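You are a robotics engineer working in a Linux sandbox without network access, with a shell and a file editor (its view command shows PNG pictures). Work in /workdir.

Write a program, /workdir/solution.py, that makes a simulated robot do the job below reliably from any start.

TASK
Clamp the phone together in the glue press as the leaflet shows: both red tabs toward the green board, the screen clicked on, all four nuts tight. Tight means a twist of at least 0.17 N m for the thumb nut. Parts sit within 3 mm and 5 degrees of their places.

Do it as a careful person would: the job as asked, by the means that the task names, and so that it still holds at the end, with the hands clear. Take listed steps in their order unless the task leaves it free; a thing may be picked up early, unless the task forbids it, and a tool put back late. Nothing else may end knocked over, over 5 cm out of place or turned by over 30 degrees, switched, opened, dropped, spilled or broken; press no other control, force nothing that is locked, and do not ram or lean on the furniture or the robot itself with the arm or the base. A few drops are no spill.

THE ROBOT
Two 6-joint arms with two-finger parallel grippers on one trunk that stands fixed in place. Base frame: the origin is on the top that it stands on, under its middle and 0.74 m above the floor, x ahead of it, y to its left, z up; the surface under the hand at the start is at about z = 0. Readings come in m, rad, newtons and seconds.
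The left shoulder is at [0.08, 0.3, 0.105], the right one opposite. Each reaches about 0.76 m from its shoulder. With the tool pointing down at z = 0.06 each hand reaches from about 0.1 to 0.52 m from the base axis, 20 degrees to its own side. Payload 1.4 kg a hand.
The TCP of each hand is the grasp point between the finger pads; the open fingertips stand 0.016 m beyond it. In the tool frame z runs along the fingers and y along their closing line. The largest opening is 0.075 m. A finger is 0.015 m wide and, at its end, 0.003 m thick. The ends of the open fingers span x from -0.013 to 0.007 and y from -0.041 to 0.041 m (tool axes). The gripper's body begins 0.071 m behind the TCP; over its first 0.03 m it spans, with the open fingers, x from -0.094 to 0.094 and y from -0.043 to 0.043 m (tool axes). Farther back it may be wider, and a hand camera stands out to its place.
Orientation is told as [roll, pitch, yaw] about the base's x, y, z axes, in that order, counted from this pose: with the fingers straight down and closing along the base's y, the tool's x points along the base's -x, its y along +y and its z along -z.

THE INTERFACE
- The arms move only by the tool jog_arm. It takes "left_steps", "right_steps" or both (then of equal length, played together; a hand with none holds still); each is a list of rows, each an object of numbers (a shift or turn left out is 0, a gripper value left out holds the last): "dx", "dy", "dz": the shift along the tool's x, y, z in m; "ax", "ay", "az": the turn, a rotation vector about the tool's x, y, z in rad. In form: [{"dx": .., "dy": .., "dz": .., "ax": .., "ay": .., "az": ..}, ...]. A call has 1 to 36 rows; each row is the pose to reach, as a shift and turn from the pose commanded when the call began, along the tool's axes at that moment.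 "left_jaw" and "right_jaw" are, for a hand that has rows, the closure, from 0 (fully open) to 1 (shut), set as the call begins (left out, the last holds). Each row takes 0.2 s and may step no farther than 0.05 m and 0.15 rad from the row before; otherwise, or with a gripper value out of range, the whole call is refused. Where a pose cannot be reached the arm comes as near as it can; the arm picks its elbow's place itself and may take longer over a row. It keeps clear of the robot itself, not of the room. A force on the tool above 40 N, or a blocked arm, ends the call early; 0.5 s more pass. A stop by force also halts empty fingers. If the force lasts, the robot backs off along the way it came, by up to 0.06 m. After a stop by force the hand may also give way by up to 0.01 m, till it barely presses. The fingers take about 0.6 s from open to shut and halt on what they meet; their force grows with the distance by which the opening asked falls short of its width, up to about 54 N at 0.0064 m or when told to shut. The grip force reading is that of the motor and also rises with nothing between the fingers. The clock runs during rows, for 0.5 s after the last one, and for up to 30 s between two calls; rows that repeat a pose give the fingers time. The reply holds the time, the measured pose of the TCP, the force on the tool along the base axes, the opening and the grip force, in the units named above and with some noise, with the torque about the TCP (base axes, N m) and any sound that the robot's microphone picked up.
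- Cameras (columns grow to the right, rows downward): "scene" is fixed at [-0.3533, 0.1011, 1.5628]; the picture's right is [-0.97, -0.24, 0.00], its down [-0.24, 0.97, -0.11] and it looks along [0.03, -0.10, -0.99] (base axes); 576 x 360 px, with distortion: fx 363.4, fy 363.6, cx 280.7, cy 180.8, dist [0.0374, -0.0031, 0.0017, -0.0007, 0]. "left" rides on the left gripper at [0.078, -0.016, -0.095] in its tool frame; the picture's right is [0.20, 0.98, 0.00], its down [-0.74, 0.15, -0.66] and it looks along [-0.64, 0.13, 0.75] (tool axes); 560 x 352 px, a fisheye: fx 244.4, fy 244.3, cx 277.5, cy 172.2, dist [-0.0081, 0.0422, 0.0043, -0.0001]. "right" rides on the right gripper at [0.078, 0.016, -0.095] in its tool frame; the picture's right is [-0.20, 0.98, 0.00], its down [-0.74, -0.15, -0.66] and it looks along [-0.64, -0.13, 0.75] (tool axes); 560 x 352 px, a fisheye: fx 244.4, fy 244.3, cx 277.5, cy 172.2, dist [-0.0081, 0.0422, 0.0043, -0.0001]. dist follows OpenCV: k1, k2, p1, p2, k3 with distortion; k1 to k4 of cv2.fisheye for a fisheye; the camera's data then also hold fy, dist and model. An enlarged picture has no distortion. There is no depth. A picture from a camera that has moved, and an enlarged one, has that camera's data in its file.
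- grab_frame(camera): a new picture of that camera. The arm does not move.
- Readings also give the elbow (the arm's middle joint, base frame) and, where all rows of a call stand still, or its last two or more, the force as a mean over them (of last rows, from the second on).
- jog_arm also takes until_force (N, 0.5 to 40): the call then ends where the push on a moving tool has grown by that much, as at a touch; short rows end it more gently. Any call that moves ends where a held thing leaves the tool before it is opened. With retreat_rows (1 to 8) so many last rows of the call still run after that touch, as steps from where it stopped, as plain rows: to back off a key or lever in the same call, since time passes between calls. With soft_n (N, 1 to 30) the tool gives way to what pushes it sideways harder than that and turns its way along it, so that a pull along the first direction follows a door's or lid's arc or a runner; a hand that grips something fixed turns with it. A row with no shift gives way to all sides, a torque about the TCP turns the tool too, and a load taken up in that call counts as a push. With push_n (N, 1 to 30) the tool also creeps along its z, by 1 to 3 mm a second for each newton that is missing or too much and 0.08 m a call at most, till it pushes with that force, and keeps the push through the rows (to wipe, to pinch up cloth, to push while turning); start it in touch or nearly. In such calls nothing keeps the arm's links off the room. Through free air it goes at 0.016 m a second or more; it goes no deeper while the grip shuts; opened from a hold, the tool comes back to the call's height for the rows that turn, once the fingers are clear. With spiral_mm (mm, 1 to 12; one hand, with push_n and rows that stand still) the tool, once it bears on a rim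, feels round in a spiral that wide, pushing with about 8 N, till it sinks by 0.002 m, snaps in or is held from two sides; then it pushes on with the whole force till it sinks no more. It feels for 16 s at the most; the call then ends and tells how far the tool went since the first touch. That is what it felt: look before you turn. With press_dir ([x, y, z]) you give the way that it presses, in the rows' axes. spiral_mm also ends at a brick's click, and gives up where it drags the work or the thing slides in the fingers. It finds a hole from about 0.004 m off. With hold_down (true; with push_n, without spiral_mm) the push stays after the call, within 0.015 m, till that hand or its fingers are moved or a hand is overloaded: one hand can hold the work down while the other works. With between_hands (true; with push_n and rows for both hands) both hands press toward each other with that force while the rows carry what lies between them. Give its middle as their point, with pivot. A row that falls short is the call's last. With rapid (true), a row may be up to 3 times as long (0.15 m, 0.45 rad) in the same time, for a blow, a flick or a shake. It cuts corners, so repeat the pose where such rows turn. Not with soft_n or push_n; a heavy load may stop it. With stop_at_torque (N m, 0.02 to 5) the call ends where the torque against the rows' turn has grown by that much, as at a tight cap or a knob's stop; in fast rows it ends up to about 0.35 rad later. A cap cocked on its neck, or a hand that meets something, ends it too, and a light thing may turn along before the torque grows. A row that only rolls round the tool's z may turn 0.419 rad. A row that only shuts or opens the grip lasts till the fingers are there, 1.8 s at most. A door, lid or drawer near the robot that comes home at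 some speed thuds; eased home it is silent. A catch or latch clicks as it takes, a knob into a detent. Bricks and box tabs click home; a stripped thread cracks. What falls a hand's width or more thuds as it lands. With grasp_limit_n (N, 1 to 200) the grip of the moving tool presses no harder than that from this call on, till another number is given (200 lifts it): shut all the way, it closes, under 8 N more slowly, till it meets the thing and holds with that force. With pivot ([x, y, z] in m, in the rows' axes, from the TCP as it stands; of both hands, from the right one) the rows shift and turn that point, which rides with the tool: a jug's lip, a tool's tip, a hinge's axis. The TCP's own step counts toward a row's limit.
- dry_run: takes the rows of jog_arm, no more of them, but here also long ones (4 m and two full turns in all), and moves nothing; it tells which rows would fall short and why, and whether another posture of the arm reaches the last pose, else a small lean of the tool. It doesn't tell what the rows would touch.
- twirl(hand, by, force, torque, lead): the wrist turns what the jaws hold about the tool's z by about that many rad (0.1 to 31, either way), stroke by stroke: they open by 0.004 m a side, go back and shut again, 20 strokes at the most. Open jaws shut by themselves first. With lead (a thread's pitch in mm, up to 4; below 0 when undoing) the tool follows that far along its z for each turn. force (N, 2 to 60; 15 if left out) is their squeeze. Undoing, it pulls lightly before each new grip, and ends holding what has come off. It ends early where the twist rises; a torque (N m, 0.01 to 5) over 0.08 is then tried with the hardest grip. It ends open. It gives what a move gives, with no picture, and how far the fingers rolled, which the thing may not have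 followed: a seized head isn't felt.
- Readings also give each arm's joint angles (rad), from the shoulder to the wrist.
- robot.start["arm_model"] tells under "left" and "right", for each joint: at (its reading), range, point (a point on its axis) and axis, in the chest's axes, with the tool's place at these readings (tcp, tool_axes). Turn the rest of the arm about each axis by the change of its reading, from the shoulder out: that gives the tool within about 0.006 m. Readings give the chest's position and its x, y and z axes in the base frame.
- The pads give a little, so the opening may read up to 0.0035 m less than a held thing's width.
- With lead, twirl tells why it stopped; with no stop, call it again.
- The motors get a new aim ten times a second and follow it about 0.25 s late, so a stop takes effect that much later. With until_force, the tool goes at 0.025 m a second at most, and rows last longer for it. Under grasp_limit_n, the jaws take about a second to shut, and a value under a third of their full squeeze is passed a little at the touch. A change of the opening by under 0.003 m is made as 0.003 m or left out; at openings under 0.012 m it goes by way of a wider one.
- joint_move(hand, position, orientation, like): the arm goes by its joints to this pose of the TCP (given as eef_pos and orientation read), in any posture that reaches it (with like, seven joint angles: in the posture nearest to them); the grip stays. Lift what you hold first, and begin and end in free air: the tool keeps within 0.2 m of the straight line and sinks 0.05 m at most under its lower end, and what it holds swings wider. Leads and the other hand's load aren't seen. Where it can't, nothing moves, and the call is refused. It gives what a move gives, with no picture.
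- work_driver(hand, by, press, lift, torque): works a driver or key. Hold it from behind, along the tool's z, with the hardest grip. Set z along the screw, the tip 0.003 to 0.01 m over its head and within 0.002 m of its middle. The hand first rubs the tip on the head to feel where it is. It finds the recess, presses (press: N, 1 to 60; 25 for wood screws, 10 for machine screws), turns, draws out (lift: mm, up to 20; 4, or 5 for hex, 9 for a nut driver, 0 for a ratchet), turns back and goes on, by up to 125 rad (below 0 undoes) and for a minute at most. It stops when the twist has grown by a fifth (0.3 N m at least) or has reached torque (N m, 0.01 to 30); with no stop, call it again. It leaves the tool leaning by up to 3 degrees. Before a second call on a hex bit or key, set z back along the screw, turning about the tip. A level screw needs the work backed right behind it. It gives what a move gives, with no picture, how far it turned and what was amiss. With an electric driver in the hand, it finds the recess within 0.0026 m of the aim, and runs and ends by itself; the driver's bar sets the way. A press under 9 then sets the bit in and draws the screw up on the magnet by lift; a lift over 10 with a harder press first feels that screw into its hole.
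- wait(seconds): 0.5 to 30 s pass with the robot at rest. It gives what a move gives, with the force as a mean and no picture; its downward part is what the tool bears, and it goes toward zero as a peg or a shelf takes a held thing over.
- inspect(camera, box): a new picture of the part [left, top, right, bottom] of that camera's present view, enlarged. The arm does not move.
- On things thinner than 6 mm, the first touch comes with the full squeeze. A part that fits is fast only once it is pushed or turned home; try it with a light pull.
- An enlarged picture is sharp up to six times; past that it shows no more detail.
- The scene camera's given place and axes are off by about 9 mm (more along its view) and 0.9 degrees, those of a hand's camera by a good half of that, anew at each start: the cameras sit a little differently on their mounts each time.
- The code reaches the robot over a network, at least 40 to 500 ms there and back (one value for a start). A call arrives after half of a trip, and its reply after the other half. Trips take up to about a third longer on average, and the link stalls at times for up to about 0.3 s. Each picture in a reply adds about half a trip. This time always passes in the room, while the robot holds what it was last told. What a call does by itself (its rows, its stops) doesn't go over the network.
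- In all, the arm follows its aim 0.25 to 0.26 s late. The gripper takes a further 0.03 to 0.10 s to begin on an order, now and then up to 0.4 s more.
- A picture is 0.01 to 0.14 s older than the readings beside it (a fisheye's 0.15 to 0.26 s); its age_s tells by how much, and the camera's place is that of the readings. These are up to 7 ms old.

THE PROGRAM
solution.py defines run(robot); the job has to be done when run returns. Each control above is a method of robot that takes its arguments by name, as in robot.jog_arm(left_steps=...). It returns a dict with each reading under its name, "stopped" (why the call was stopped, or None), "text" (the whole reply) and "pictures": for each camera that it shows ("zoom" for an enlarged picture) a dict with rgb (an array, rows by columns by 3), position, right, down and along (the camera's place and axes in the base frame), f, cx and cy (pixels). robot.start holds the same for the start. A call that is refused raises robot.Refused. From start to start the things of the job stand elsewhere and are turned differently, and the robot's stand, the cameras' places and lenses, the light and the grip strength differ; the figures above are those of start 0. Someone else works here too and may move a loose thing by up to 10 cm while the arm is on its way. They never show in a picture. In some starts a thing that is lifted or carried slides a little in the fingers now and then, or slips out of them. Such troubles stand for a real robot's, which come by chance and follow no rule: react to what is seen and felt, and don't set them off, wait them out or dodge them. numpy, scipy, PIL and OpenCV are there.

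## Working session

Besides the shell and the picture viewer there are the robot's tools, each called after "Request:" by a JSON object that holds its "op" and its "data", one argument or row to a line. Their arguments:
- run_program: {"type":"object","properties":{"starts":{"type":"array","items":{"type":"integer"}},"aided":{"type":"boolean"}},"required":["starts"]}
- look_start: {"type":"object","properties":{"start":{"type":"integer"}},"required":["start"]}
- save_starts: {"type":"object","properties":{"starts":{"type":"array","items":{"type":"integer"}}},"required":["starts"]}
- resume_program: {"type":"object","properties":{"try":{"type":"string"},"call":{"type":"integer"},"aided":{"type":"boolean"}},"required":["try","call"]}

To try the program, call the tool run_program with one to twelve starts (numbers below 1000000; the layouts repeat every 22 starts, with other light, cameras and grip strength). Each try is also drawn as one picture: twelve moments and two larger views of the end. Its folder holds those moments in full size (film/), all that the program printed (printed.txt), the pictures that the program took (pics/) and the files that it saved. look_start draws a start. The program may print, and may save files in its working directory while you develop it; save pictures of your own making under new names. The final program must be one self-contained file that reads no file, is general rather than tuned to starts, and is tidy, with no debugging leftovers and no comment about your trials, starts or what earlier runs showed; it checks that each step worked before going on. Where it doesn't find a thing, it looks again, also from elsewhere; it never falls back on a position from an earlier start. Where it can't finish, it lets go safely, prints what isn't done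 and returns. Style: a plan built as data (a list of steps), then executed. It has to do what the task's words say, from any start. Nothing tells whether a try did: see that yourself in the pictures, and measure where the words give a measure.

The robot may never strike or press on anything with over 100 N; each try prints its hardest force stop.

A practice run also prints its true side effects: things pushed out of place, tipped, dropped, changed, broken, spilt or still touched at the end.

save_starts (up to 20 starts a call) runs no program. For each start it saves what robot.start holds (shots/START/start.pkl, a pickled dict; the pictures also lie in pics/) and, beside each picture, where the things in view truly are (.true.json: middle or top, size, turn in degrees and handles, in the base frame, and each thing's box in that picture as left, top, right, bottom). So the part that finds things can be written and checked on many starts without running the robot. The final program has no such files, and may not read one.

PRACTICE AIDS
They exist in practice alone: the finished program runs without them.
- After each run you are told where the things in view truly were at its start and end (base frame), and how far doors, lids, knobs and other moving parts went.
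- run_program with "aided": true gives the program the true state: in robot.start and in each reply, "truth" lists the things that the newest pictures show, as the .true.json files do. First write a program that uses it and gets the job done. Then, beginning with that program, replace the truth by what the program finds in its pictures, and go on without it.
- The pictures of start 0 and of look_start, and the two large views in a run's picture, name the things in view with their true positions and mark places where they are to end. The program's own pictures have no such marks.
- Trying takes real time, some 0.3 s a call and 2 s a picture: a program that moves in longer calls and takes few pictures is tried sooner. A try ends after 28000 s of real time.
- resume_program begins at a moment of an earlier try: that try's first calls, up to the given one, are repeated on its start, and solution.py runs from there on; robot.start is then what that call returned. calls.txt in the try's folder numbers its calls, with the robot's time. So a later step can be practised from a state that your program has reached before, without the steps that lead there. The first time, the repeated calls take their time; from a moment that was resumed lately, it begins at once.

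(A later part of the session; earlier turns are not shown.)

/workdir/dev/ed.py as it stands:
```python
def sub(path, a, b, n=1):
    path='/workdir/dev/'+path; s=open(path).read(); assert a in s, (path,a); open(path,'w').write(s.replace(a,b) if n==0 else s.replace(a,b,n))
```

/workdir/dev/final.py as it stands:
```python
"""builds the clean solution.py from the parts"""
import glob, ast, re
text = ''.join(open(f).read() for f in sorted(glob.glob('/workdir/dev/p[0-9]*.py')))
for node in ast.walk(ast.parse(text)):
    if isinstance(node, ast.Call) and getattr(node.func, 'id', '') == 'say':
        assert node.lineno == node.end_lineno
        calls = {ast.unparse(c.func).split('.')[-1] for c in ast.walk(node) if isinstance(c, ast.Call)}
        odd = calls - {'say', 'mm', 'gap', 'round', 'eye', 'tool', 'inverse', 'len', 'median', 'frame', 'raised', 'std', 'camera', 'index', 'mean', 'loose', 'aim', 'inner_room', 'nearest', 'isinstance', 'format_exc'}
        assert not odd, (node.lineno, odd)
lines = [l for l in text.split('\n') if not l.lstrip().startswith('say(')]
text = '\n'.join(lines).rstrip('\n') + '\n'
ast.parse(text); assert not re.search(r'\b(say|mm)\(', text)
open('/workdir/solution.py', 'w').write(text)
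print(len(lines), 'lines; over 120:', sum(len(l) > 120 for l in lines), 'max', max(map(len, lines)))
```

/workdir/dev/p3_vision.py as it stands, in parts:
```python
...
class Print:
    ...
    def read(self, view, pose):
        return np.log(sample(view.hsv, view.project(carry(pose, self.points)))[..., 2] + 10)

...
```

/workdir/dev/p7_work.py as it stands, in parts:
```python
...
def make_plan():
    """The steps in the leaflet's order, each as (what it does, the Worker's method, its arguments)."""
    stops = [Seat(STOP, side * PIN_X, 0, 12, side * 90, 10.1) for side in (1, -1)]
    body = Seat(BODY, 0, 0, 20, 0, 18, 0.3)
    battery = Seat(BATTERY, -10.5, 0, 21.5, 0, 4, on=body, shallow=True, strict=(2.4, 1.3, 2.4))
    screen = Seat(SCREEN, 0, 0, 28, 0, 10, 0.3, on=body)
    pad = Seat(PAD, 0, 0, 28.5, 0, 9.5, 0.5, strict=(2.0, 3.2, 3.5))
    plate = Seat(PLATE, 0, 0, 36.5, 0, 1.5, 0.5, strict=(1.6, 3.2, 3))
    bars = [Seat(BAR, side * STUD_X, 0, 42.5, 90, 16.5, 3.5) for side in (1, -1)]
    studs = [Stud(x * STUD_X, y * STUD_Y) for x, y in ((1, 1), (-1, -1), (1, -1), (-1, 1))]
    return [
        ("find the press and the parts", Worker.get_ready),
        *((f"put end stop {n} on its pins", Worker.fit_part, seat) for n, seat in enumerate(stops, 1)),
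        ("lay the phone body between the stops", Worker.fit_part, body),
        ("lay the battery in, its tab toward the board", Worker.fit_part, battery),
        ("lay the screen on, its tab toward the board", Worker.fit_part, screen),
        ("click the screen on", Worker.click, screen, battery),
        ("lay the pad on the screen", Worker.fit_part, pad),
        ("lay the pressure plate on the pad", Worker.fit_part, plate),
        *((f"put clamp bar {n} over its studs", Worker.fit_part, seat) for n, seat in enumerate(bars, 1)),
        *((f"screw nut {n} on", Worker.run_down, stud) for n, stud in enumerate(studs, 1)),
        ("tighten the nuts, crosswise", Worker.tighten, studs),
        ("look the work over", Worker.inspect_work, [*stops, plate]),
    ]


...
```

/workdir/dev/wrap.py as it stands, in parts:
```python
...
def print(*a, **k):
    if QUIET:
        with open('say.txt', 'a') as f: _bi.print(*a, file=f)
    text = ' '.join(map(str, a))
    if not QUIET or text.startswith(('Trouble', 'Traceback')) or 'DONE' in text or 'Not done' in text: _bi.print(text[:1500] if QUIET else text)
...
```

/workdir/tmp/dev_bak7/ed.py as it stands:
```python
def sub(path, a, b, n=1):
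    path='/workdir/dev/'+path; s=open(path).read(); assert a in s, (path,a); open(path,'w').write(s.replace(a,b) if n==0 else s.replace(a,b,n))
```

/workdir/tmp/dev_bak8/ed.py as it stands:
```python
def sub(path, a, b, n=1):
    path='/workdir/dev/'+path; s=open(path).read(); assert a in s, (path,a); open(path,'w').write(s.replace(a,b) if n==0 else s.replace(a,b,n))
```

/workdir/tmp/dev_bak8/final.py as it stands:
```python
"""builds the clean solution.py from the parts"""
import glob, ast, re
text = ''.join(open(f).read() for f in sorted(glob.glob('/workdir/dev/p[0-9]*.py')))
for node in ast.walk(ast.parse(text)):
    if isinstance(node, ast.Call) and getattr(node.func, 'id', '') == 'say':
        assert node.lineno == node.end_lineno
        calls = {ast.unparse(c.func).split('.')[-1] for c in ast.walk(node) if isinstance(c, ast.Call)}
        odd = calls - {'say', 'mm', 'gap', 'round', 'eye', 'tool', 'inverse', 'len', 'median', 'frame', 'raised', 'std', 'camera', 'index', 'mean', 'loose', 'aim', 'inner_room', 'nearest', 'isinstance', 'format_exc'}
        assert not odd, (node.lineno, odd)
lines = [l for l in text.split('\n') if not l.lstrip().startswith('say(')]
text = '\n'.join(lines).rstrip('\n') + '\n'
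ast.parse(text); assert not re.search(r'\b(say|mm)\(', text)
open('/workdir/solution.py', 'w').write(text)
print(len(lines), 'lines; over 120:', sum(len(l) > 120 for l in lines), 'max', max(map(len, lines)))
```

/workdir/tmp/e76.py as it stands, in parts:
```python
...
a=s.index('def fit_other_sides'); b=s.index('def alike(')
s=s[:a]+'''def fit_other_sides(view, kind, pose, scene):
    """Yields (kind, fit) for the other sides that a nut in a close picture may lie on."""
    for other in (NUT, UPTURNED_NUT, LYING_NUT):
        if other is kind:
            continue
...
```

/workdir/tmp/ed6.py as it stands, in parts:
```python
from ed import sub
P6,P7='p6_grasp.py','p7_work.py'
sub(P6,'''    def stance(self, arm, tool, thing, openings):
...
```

```bash
cd /workdir; cat > tmp/ed7.py <<'EOF'
from ed import sub
sub('p7_work.py','strict=(2.0, 3.2, 3.5))','strict=(1.5, 3.2, 3))')
EOF
PYTHONPATH=dev python tmp/ed7.py
cat > tmp/t95.py <<'EOF'
"""for each run: the last close picture in which the board shows in the press, and the last close picture of all"""
import sys,glob,cv2,numpy as np
def shares(im):
    h,s,v=np.moveaxis(cv2.cvtColor(im,cv2.COLOR_BGR2HSV).astype(int),2,0)
    return [np.mean(m&(v>25)) for m in ((abs(h-112)<8)&(s>80),(abs(h-12)<5)&(s>160),(abs(h-65)<17)&(s>90),((h<5)|(h>172))&(s>140))]
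A,B=[],[]
for d in sys.argv[2:]:
    fs=sorted(glob.glob('/workdir/runs/%s/pics/*_zoom.png'%d),key=lambda f:int(f.split('/')[-1].split('_')[0])); ims=[cv2.imread(f) for f in fs]
    S=np.array([shares(i) for i in ims]); inpress=(S[:,0]>.06)&(S[:,1]>.015)
    pad=next(k for k in range(len(S)) if inpress[k] and S[k,2]>.055)
    board=[k for k in range(pad) if inpress[k] and .003<S[k,2]<.04 and S[k,3]>.0005]
    for L,k in ((A,board[-2] if len(board)>1 else board[-1]),(B,len(ims)-1)):
        im=cv2.resize(ims[k],(400,int(400*ims[k].shape[0]/ims[k].shape[1])),interpolation=cv2.INTER_AREA); c=np.zeros((300,400,3),np.uint8)
        o=max(0,(im.shape[0]-300)//2); im=im[o:o+300]; c[:im.shape[0]]=im
        cv2.putText(c,d.split('_')[1]+' '+fs[k].split('/')[-1][:4],(4,16),0,.5,(0,255,255),1); L.append(c)
L=A if sys.argv[1]=='a' else B
L+=[np.zeros_like(L[0])]*(-len(L)%4)
cv2.imwrite('/workdir/tmp/%s.png'%sys.argv[1],np.vstack([np.hstack(L[i:i+4]) for i in range(0,len(L),4)]))
EOF
R=$(cd runs; ls -d 030_*); python tmp/t95.py a $R; python tmp/t95.py b $R
```

```text
Traceback (most recent call last):
  File "/workdir/tmp/t95.py", line 10, in <module>
    pad=next(k for k in range(len(S)) if inpress[k] and S[k,2]>.055)
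StopIteration
Traceback (most recent call last):
  File "/workdir/tmp/t95.py", line 10, in <module>
    pad=next(k for k in range(len(S)) if inpress[k] and S[k,2]>.055)
StopIteration
```

View /workdir/tmp/a.png

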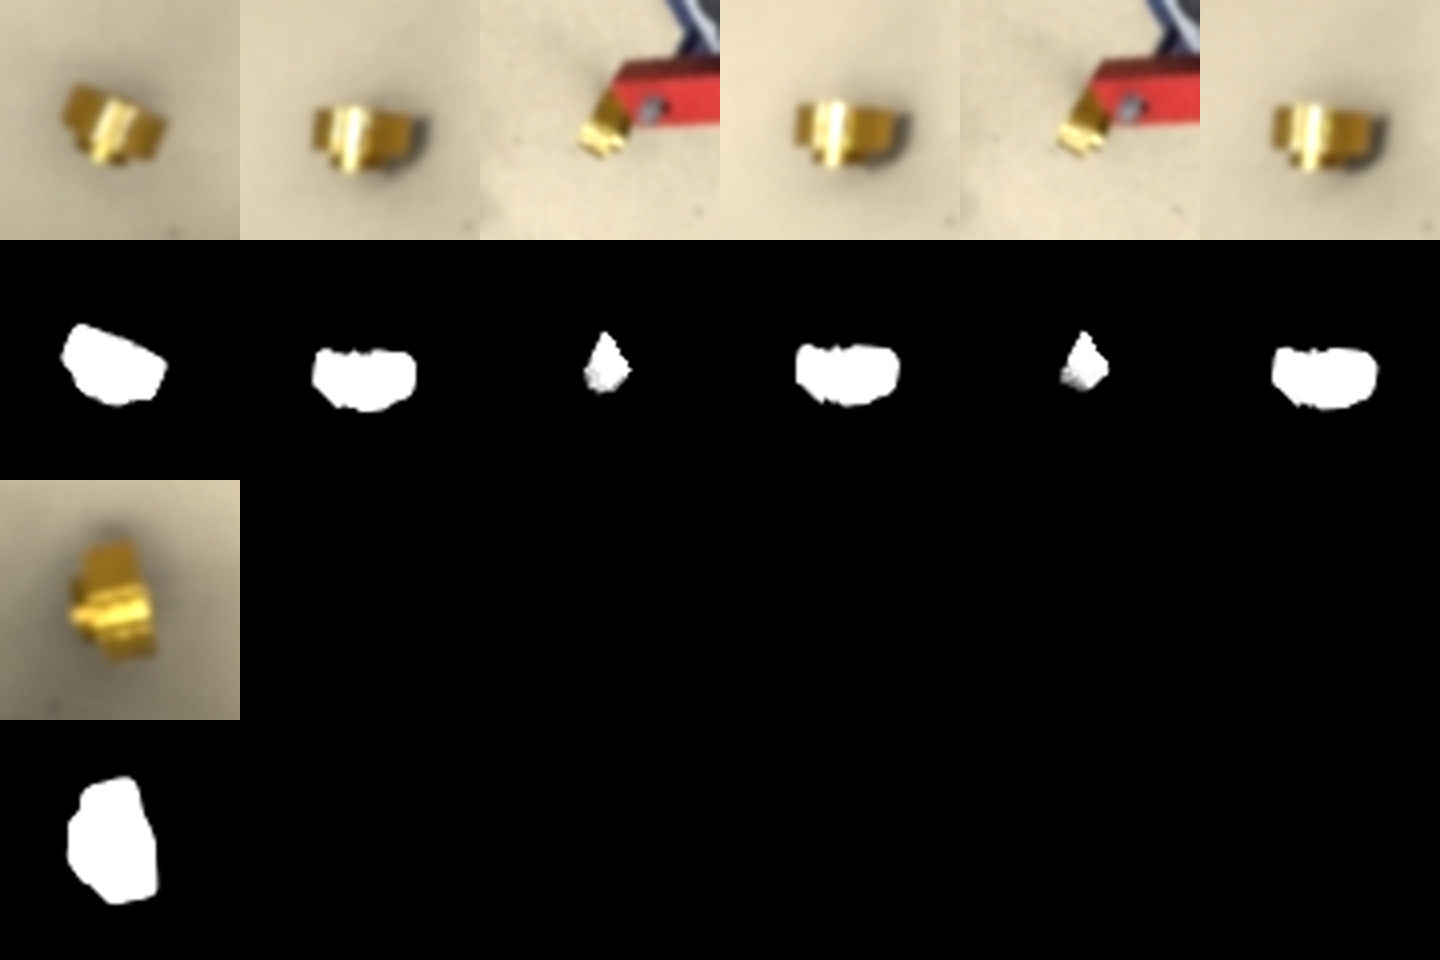

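View /workdir/tmp/b.png

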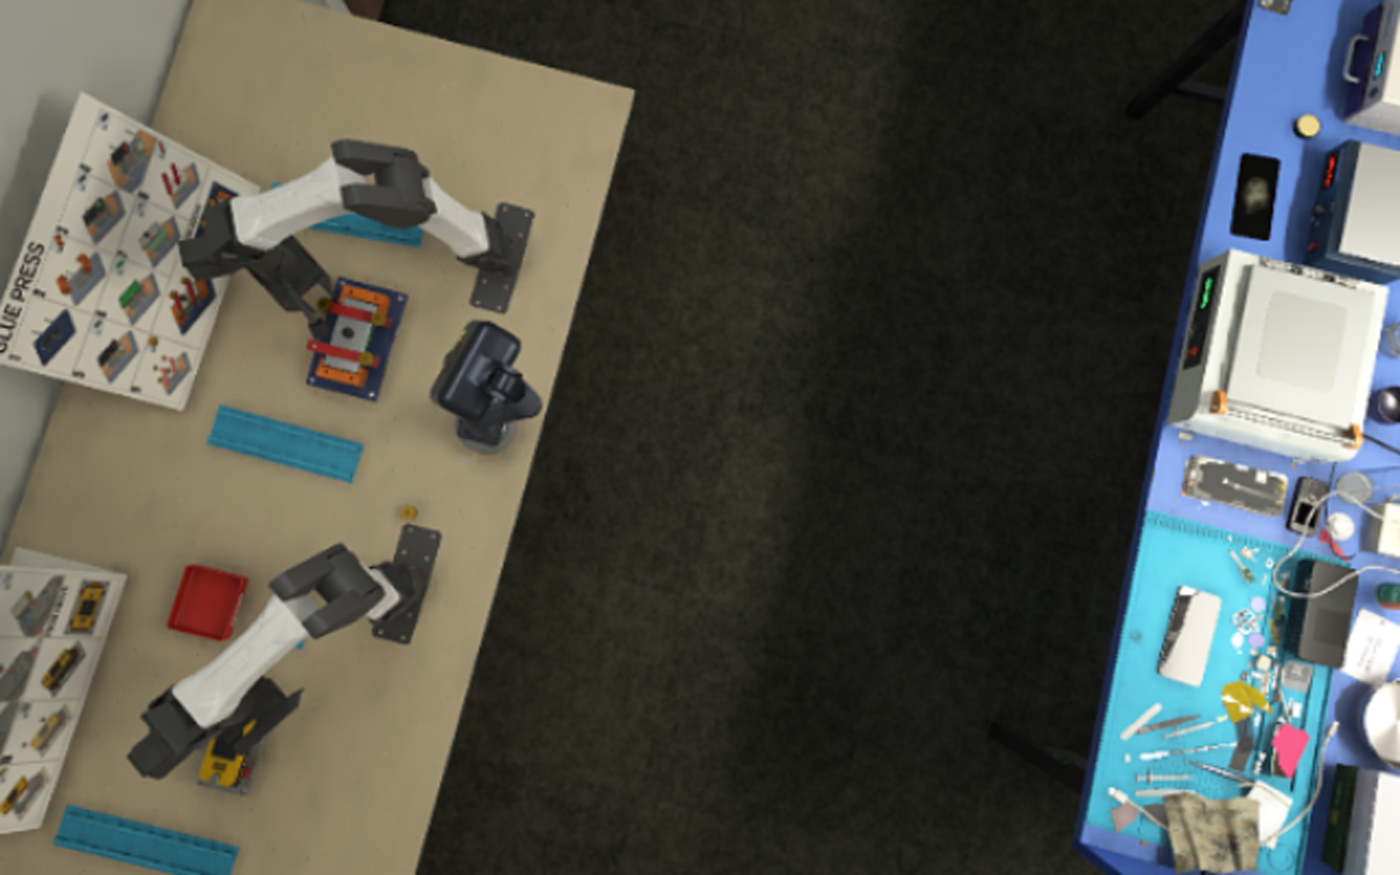

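```bash
cd /workdir; rm -f tmp/a.png tmp/b.png; ls runs/030_start20/pics | grep -c zoom.png; ls runs/030_start20/pics | grep zoom.png | sort -n | head -50 | tr '\n' ' '; python - <<'EOF'
import glob,cv2,numpy as np
exec(open('/workdir/tmp/t95.py').read().split('A,B=')[0])
fs=sorted(glob.glob('/workdir/runs/030_start21/pics/*_zoom.png'),key=lambda f:int(f.split('/')[-1].split('_')[0]))
for f in fs[:32]: im=cv2.imread(f); print(f[-13:],im.shape,np.round(shares(im),3))
EOF
```

```text
80
022_zoom.png 044_zoom.png 051_zoom.png 065_zoom.png 074_zoom.png 087_zoom.png 096_zoom.png 104_zoom.png 116_zoom.png 122_zoom.png 131_zoom.png 144_zoom.png 149_zoom.png 166_zoom.png 174_zoom.png 180_zoom.png 190_zoom.png 210_zoom.png 218_zoom.png 231_zoom.png 247_zoom.png 255_zoom.png 261_zoom.png 269_zoom.png 274_zoom.png 283_zoom.png 288_zoom.png 294_zoom.png 301_zoom.png 305_zoom.png 313_zoom.png 324_zoom.png 329_zoom.png 336_zoom.png 348_zoom.png 355_zoom.png 363_zoom.png 376_zoom.png 418_zoom.png 423_zoom.png 430_zoom.png 443_zoom.png 488_zoom.png 495_zoom.png 502_zoom.png 515_zoom.png 560_zoom.png 567_zoom.png 581_zoom.png 588_zoom.png /022_zoom.png (560, 560, 3) [0.195 0.048 0.004 0.006]
/044_zoom.png (560, 560, 3) [0.21  0.    0.032 0.   ]
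/050_zoom.png (560, 560, 3) [0.    0.195 0.    0.   ]
/059_zoom.png (560, 560, 3) [0.335 0.113 0.    0.   ]
/062_zoom.png (560, 560, 3) [0.375 0.114 0.    0.   ]
/077_zoom.png (560, 560, 3) [0.271 0.072 0.    0.003]
/086_zoom.png (560, 560, 3) [0.    0.184 0.    0.   ]
/095_zoom.png (560, 560, 3) [0.064 0.085 0.017 0.   ]
/108_zoom.png (560, 560, 3) [0.083 0.122 0.001 0.   ]
/113_zoom.png (560, 560, 3) [0.    0.    0.094 0.003]
/121_zoom.png (560, 560, 3) [0.083 0.214 0.065 0.002]
/132_zoom.png (560, 560, 3) [0.178 0.197 0.045 0.001]
/138_zoom.png (560, 560, 3) [0.    0.    0.    0.036]
/155_zoom.png (560, 560, 3) [0.003 0.003 0.    0.035]
/162_zoom.png (560, 560, 3) [0.137 0.126 0.072 0.012]
/168_zoom.png (560, 560, 3) [0.136 0.139 0.07  0.012]
/178_zoom.png (560, 560, 3) [0.136 0.141 0.036 0.007]
/185_zoom.png (560, 560, 3) [0.006 0.001 0.    0.005]
/192_zoom.png (560, 560, 3) [0.061 0.121 0.011 0.005]
/204_zoom.png (560, 560, 3) [0.059 0.123 0.01  0.005]
/218_zoom.png (560, 560, 3) [0.112 0.174 0.    0.005]
/233_zoom.png (560, 560, 3) [0.   0.   0.29 0.  ]
/240_zoom.png (560, 560, 3) [0.097 0.074 0.377 0.   ]
/244_zoom.png (560, 560, 3) [0.098 0.094 0.373 0.   ]
/252_zoom.png (560, 560, 3) [0.122 0.124 0.183 0.   ]
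/257_zoom.png (560, 560, 3) [0.    0.    0.    0.033]
/266_zoom.png (560, 560, 3) [0.119 0.05  0.043 0.   ]
/271_zoom.png (560, 560, 3) [0.121 0.101 0.003 0.   ]
/277_zoom.png (560, 560, 3) [0.123 0.08  0.019 0.   ]
/282_zoom.png (560, 560, 3) [0.122 0.085 0.011 0.   ]
/289_zoom.png (560, 560, 3) [0.111 0.104 0.    0.   ]
/294_zoom.png (560, 560, 3) [0.011 0.003 0.    0.155]
```

```bash
cd /workdir; cat > tmp/t95.py <<'EOF'
"""for each run three close pictures: battery in, screen on, and the last one"""
import sys,glob,cv2,numpy as np
def shares(im):
    h,s,v=np.moveaxis(cv2.cvtColor(im,cv2.COLOR_BGR2HSV).astype(int),2,0)
    return [np.mean(m&(v>25)) for m in ((abs(h-112)<10)&(s>60),(abs(h-12)<6)&(s>150),(abs(h-65)<20)&(s>80),((h<5)|(h>172))&(s>140))]
L=[]; W=250
for d in sys.argv[1:]:
    fs=sorted(glob.glob('/workdir/runs/%s/pics/*_zoom.png'%d),key=lambda f:int(f.split('/')[-1].split('_')[0])); ims=[cv2.imread(f) for f in fs]
    S=np.array([shares(i) for i in ims]); inpress=(S[:,0]>.03)&(S[:,1]>.03)
    pad=next((k for k in range(12,len(S)) if S[k,2]>.19),30)
    screen=max([k for k in range(pad) if inpress[k]])
    board=max([k for k in range(screen) if inpress[k] and S[k,2]>.02 and S[k,0]>.08] or [0])
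    for k in (board,screen,len(ims)-1):
        c=cv2.resize(ims[k],(W,W),interpolation=cv2.INTER_AREA); c=(255*(c/255)**.75).astype(np.uint8)
        cv2.putText(c,d.split('_')[1][5:]+' #'+fs[k].split('/')[-1][:-9],(4,16),0,.5,(0,255,255),1); L.append(c)
L+=[np.zeros_like(L[0])]*(-len(L)%6)
cv2.imwrite('/workdir/tmp/a.png',np.vstack([np.hstack(L[i:i+6]) for i in range(0,len(L),6)]))
EOF
python tmp/t95.py $(cd runs; ls -d 030_*) && echo ok
```

```text
ok
```

View /workdir/tmp/a.png

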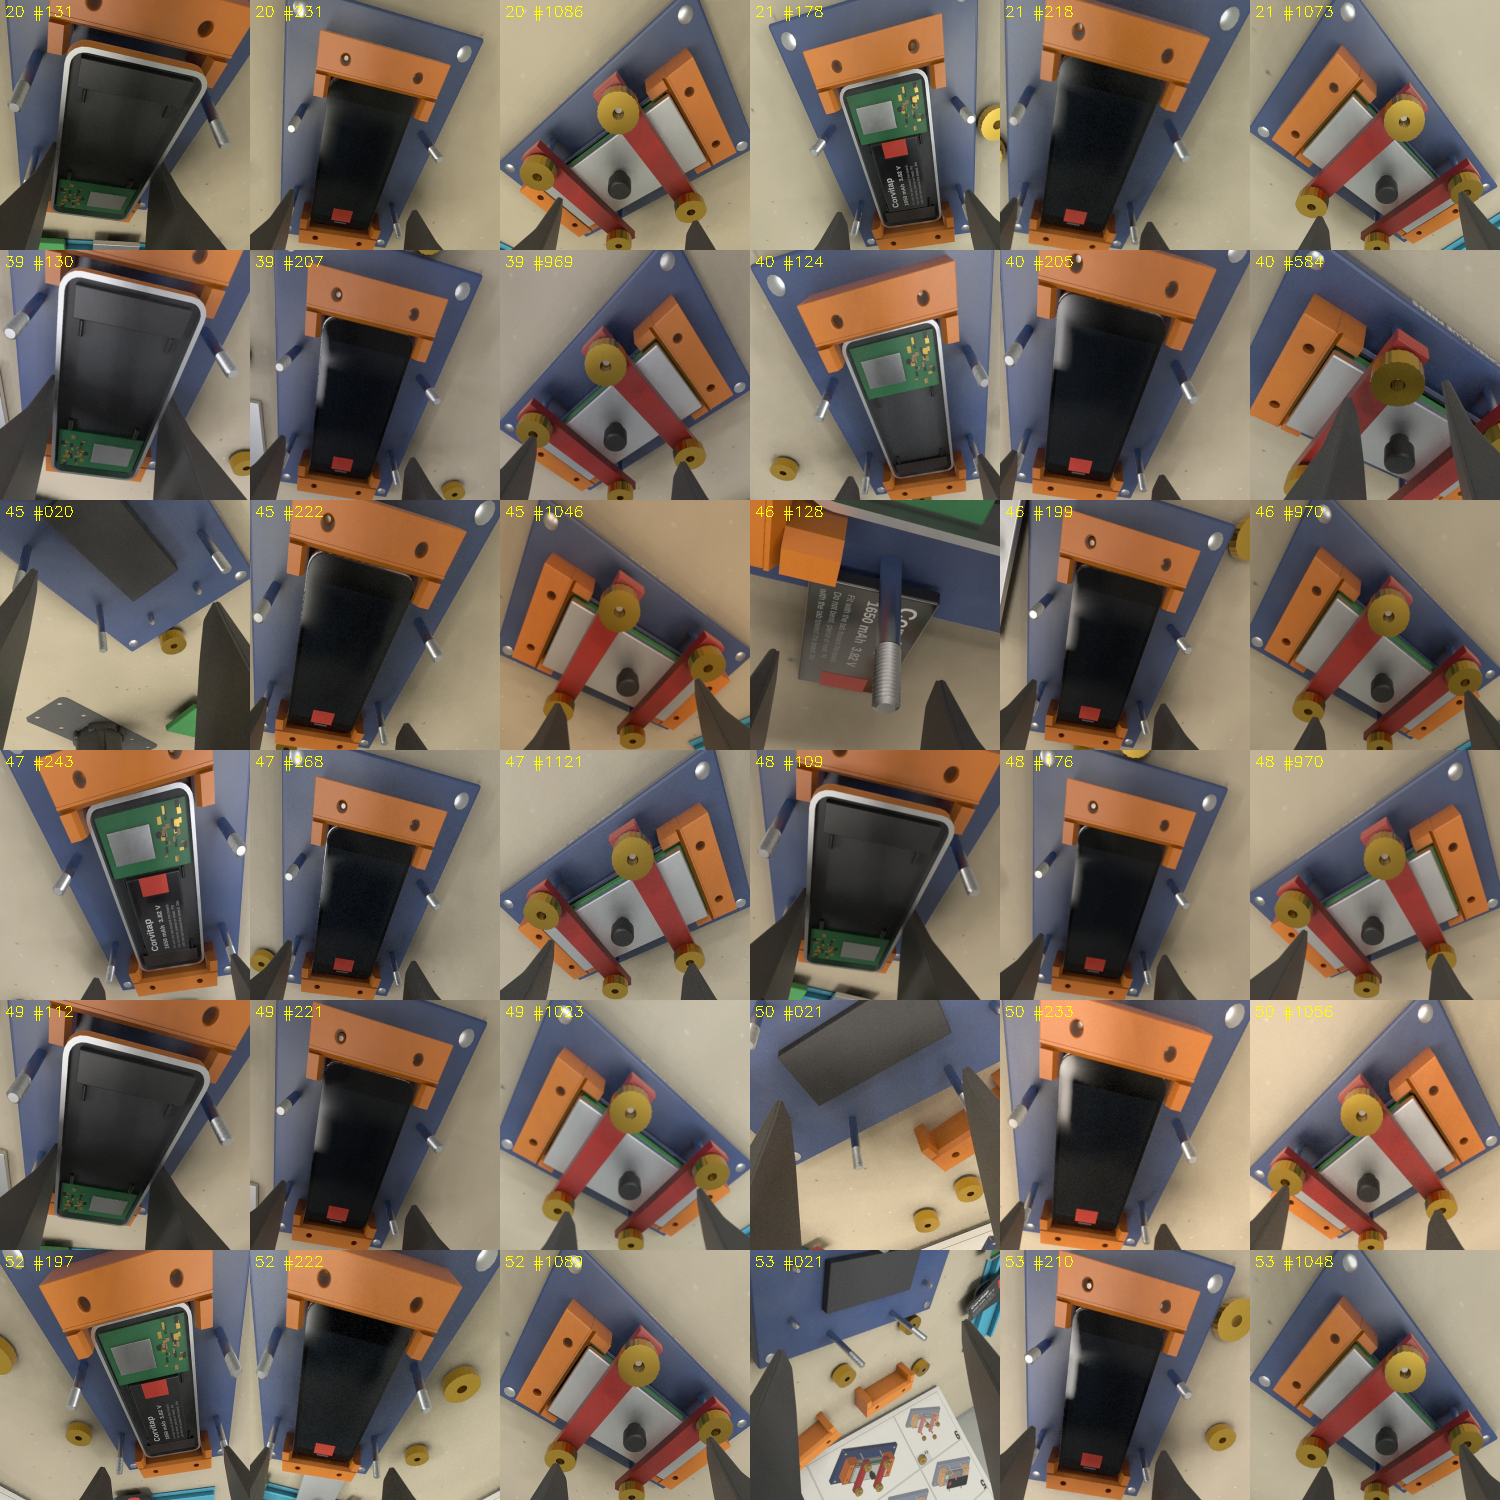

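```bash
cd /workdir; grep -B5 "did not get down" runs/02[1-5]_start*/say.txt | cut -c6-190 | head -60; cat runs/02[2-5]_start*/say.txt | grep "^Trouble" | sort | uniq -c | sort -rn
```

```text
022_start15/say.txt-[#123 t=381 r=613] things GONE []
022_start15/say.txt-[#126 t=389 r=621]   close 0.97 531 [ 1.69  1.65  0.77 -0.86  1.44  0.1 ] at [ 120.68   30.17    1.     -1.11   -0.72 -134.72] f 553
022_start15/say.txt-#128 jog_arm stopped in row 5 (left hand): the force on the tool changed by as much as was asked (hand on the robot's body) 
022_start15/say.txt-[#128 t=393 r=625]   STOP [4.5, 1.2, 6.4] [-0.36, 1.12, -0.04] 0.0747
022_start15/say.txt-[#129 t=394 r=625]   down [12.28 -1.51 -9.33  0.11 -4.65  0.48] [2.9, 0.0, 5.1]
022_start15/say.txt:Trouble: the fingers did not get down beside the phone body.

022_start15/say.txt-[#215 t=589 r=857] things 
022_start15/say.txt-     clamp bar      [ 402. -150.    7.    1.   -0.   86.] merit 71 NEW 
022_start15/say.txt-     clamp bar      [ 453. -155.    7.    2.    1.   86.] merit 60 NEW GONE ['clamp bar', 'clamp bar']
022_start15/say.txt-[#218 t=593 r=863]   close 1.0 246 [-0.33 -0.93  0.08 -0.17  0.1  -0.27] at [ 234.78 -137.38   11.23   -0.33    0.6    84.54] f 565
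022_start15/say.txt-[#221 t=599 r=867]   down [ 5.88  1.75  2.47  0.5  -0.53 -0.51] [-2.0, -0.1, -1.3]
022_start15/say.txt:Trouble: the fingers did not get down beside the pad.

022_start4/say.txt-[#770 t=1893 r=2542]   press 0.99 276 [-0.27  0.39 -0.65  0.09  0.   -0.05] f 521
022_start4/say.txt-[#770 t=1893 r=2543]   nut 0.94 101 [-0.23 -0.11 -0.03  0.   -0.02  0.  ] z 52.5
022_start4/say.txt-[#775 t=1902 r=2557]   wind 0.13 [0.35 0.32] drag 0.05 0.0228 54.9
022_start4/say.txt-[#781 t=1910 r=2570]   press 0.99 287 [ 0.85  0.76 -0.15  0.03 -0.13  0.01] f 528
022_start4/say.txt-[#781 t=1910 r=2570]   nut 0.95 103 [-0.17  0.08 -0.26 -0.   -0.03  0.  ] z 52.2
022_start4/say.txt:Trouble: the fingers did not get down beside a nut.

022_start4/say.txt-[#827 t=1980 r=2660]   nut 0.94 99 [-0.25 -0.1   0.01  0.01 -0.02  0.  ] z 52.5
022_start4/say.txt-#828 jog_arm stopped in row 6 (left hand): the force on the tool changed by as much as was asked 
022_start4/say.txt-[#828 t=1984 r=2663]   STOP [-0.8, 0.6, 0.1] [0.06, 0.03, 0.04] 0.0382
022_start4/say.txt-#830 jog_arm stopped in row 4 (left hand): the force on the tool changed by as much as was asked 
022_start4/say.txt-[#830 t=1986 r=2666]   STOP [0.0, 1.2, 3.9] [-0.09, -0.13, -0.01] 0.0382
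022_start4/say.txt:Trouble: the fingers did not get down beside a nut.

022_start4/say.txt-[#915 t=2114 r=2847]   nut 0.97 96 [-0.14 -0.07 -0.16  0.01 -0.01  0.  ] z 52.4
022_start4/say.txt-#916 jog_arm stopped in row 6 (left hand): the force on the tool changed by as much as was asked 
022_start4/say.txt-[#916 t=2118 r=2850]   STOP [-0.2, 0.7, 5.0] [-0.12, -0.13, -0.01] 0.0384
022_start4/say.txt-#918 jog_arm stopped in row 5 (left hand): the force on the tool changed by as much as was asked 
022_start4/say.txt-[#918 t=2121 r=2855]   STOP [2.7, -0.1, 5.3] [-0.02, -0.07, -0.05] 0.0384
022_start4/say.txt:Trouble: the fingers did not get down beside a nut.

022_start4/say.txt-[#963 t=2186 r=2943]   nut 0.95 99 [-0.25 -0.07  0.07  0.   -0.02  0.  ] z 52.4
022_start4/say.txt-#964 jog_arm stopped in row 5 (left hand): the force on the tool changed by as much as was asked 
022_start4/say.txt-[#964 t=2189 r=2945]   STOP [-2.8, 2.1, -0.6] [-0.02, -0.02, -0.04] 0.0382
022_start4/say.txt-#966 jog_arm stopped in row 3 (left hand): the force on the tool changed by as much as was asked 
022_start4/say.txt-[#966 t=2192 r=2948]   STOP [2.0, 1.4, 5.3] [-0.05, -0.07, -0.04] 0.0382
022_start4/say.txt:Trouble: the fingers did not get down beside a nut.

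022_start4/say.txt-[#1004 t=2247 r=3011]   nut 0.97 94 [-0.13 -0.16 -0.07 -0.   -0.02  0.  ] z 52.4
022_start4/say.txt-#1005 jog_arm stopped in row 7 (left hand): the force on the tool changed by as much as was asked 
022_start4/say.txt-[#1005 t=2251 r=3013]   STOP [0.2, 2.4, 5.5] [-0.14, -0.08, 0.01] 0.0382
022_start4/say.txt-#1007 jog_arm stopped in row 5 (left hand): the force on the tool changed by as much as was asked 
022_start4/say.txt-[#1007 t=2254 r=3018]   STOP [2.3, 0.2, 5.6] [-0.03, -0.06, -0.03] 0.0384
022_start4/say.txt:Trouble: the fingers did not get down beside a nut.

022_start4/say.txt-[#1016 t=2263 r=3030]   nut 0.97 105 [-0.15  0.15 -0.02 -0.   -0.01  0.  ] z 52.3
022_start4/say.txt-[#1019 t=2269 r=3036]   wind 0.07 [0.38] drag 0.05 0.0226 55.3
022_start4/say.txt-#1020 jog_arm left hand out of reach, approached as far as the arm can: row 1 (row 1: the arm can't take that pose from this posture; short by 0.0 m and 0.052 rad) 
022_start4/say.txt-[#1025 t=2277 r=3046]   press 0.93 102 [-0.21 -0.5   0.05  0.   -0.11 -0.18] f 916
022_start4/say.txt-[#1025 t=2277 r=3046]   nut 0.97 105 [-0.21 -0.03 -0.11  0.   -0.02  0.  ] z 52.5
022_start4/say.txt:Trouble: the fingers did not get down beside a nut.

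022_start9/say.txt-[#561 t=1376 r=1634]   press 0.97 287 [-0.63  0.5   0.88 -0.07  0.11  0.01] f 518
022_start9/say.txt-[#561 t=1376 r=1634]   nut 0.97 105 [-0.24 -0.11  0.05  0.01 -0.02  0.  ] z 53.2
022_start9/say.txt-[#561 t=1376 r=1634] ===== bring nut 1 to bear on its bar cpu 147
022_start9/say.txt-[#567 t=1393 r=1649]   press 0.83 194 [ 0.48 -0.76 -0.34 -0.11  0.   -0.12] f 667
     17 Trouble: the battery does not sit in its place.
     12 Trouble: the fingers did not get down beside a nut.
     10 Trouble: the left arm did not get through.
      8 Trouble: the end stop does not show in its place.
      7 Trouble: the thumb nut is not where it was.
      7 Trouble: no pad is to be seen.
      7 Trouble: no end stop is to be seen.
      6 Trouble: there is no way to take the thumb nut.
      6 Trouble: the nut does not catch its thread.
      6 Trouble: the end stop is not where it was.
      4 Trouble: the pressure plate does not sit in its place.
      4 Trouble: the nuts do not get tight on a closed phone.
      3 Trouble: the thumb nut is not in the fingers.
      3 Trouble: the pad does not sit in its place.
      3 Trouble: the fingers have missed the thumb nut.
      3 Trouble: the fingers have missed the battery.
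      3 Trouble: the fingers did not get down beside the thumb nut.
      3 Trouble: the battery is not where it was.
      3 Trouble: the battery is not in the fingers.
      3 Trouble: the battery does not sit in the fingers as it should.
      2 Trouble: the right camera does not show its fingers.
      2 Trouble: the press does not show where it should.
      2 Trouble: the phone body is not in the fingers.
      2 Trouble: the clamp bar lies a little off.
      2 Trouble: the clamp bar does not sit in the fingers as it should.
      1 Trouble: the thumb nut could not be fetched.
      1 Trouble: the right camera does not find the press.
      1 Trouble: the right arm did not get through.
      1 Trouble: the pressure plate is not in the fingers.
      1 Trouble: the phone body is not where it was.
      1 Trouble: the left camera does not find the press.
      1 Trouble: the fingers have missed the pressure plate.
      1 Trouble: the fingers did not get down beside the phone body.
      1 Trouble: the fingers did not get down beside the pad.
      1 Trouble: the fingers did not get down beside the end stop.
      1 Trouble: the fingers did not get down beside the battery.
      1 Trouble: the clamp bar does not show in its place.
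      1 Trouble: the battery does not go into its place.
```

```bash
cd /workdir && python dev/final.py && python tmp/undef.py solution.py && wc -l solution.py && diff <(cat tmp/final_v1.py) solution.py; cat tmp/t95.py; ls runs | tail -20
```

```text
2451 lines; over 120: 0 max 120
undefined set()
unused set()
unknown attrs set()
unread attrs set()
2450 solution.py
1659,1661c1659,1661
<     def stance(self, arm, tool, thing, openings):
<         """The best Stance for this pose of the tool with one of these openings, or None."""
<         key = arm, thing, (tool.round(4) + 0.0).tobytes(), *openings
---
>     def stance(self, arm, tool, thing, openings, rise=0.035):
>         """The best Stance, from that far above, for this pose of the tool with one of these openings; or None."""
>         key = arm, thing, (tool.round(4) + 0.0).tobytes(), rise, *openings
1663c1663
<             self.known[key] = self.find_stance(arm, tool, thing, openings)
---
>             self.known[key] = self.find_stance(arm, tool, thing, openings, rise)
1677c1677
<     def find_stance(self, arm, tool, thing, openings, rise=0.035):
---
>     def find_stance(self, arm, tool, thing, openings, rise):
1721c1721,1723
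<         return self.stance(arm, goal @ inverse(grip), thing, [thing.kind.span(grip) + RELEASE])
---
>         """The Stance at the goal. Over a stud the wrist is near its limit, so there it may lean on its way down."""
>         rise = 0 if thing.kind is NUT and goal[2, 3] > 0.05 else 0.035
>         return self.stance(arm, goal @ inverse(grip), thing, [thing.kind.span(grip) + RELEASE], rise)
2189c2191
<             return (joints is not None and arm.solve(raised(tool, 0.028), joints) is not None
---
>             return (joints is not None and arm.solve(raised(tool, 0.015), joints) is not None
2204a2207,2208
>             if abs(grip[2, 2]) < 0.9998:
>                 return False
2206,2207c2210
<             return tilt_of(grip) < 0.02 and any(abs(wrapped(yaw - free)) < TURN_STEP / 2
<                                                 for free in sweeps[arm][:-stroke])
---
>             return any(abs(wrapped(yaw - free)) < TURN_STEP / 2 for free in sweeps[arm][:-stroke])
2402c2405
<     pad = Seat(PAD, 0, 0, 28.5, 0, 9.5, 0.5, strict=(2.0, 3.2, 3.5))
---
>     pad = Seat(PAD, 0, 0, 28.5, 0, 9.5, 0.5, strict=(1.5, 3.2, 3))
"""for each run three close pictures: battery in, screen on, and the last one"""
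import sys,glob,cv2,numpy as np
def shares(im):
    h,s,v=np.moveaxis(cv2.cvtColor(im,cv2.COLOR_BGR2HSV).astype(int),2,0)
    return [np.mean(m&(v>25)) for m in ((abs(h-112)<10)&(s>60),(abs(h-12)<6)&(s>150),(abs(h-65)<20)&(s>80),((h<5)|(h>172))&(s>140))]
L=[]; W=250
for d in sys.argv[1:]:
    fs=sorted(glob.glob('/workdir/runs/%s/pics/*_zoom.png'%d),key=lambda f:int(f.split('/')[-1].split('_')[0])); ims=[cv2.imread(f) for f in fs]
    S=np.array([shares(i) for i in ims]); inpress=(S[:,0]>.03)&(S[:,1]>.03)
    pad=next((k for k in range(12,len(S)) if S[k,2]>.19),30)
    screen=max([k for k in range(pad) if inpress[k]])
    board=max([k for k in range(screen) if inpress[k] and S[k,2]>.02 and S[k,0]>.08] or [0])
    for k in (board,screen,len(ims)-1):
        c=cv2.resize(ims[k],(W,W),interpolation=cv2.INTER_AREA); c=(255*(c/255)**.75).astype(np.uint8)
        cv2.putText(c,d.split('_')[1][5:]+' #'+fs[k].split('/')[-1][:-9],(4,16),0,.5,(0,255,255),1); L.append(c)
L+=[np.zeros_like(L[0])]*(-len(L)%6)
cv2.imwrite('/workdir/tmp/a.png',np.vstack([np.hstack(L[i:i+6]) for i in range(0,len(L),6)]))
025_start41
025_start51
025_start73
026_start28
027_start28
028_start28
029_start28
030_start20
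030_start21
030_start39
030_start40
030_start45
030_start46
030_start47
030_start48
030_start49
030_start50
030_start52
030_start53
031_start40
```

```bash
cd /workdir && cp solution.py tmp/final_v2.py && cp -r dev tmp/dev_bak9
```

```text
(no output)
```

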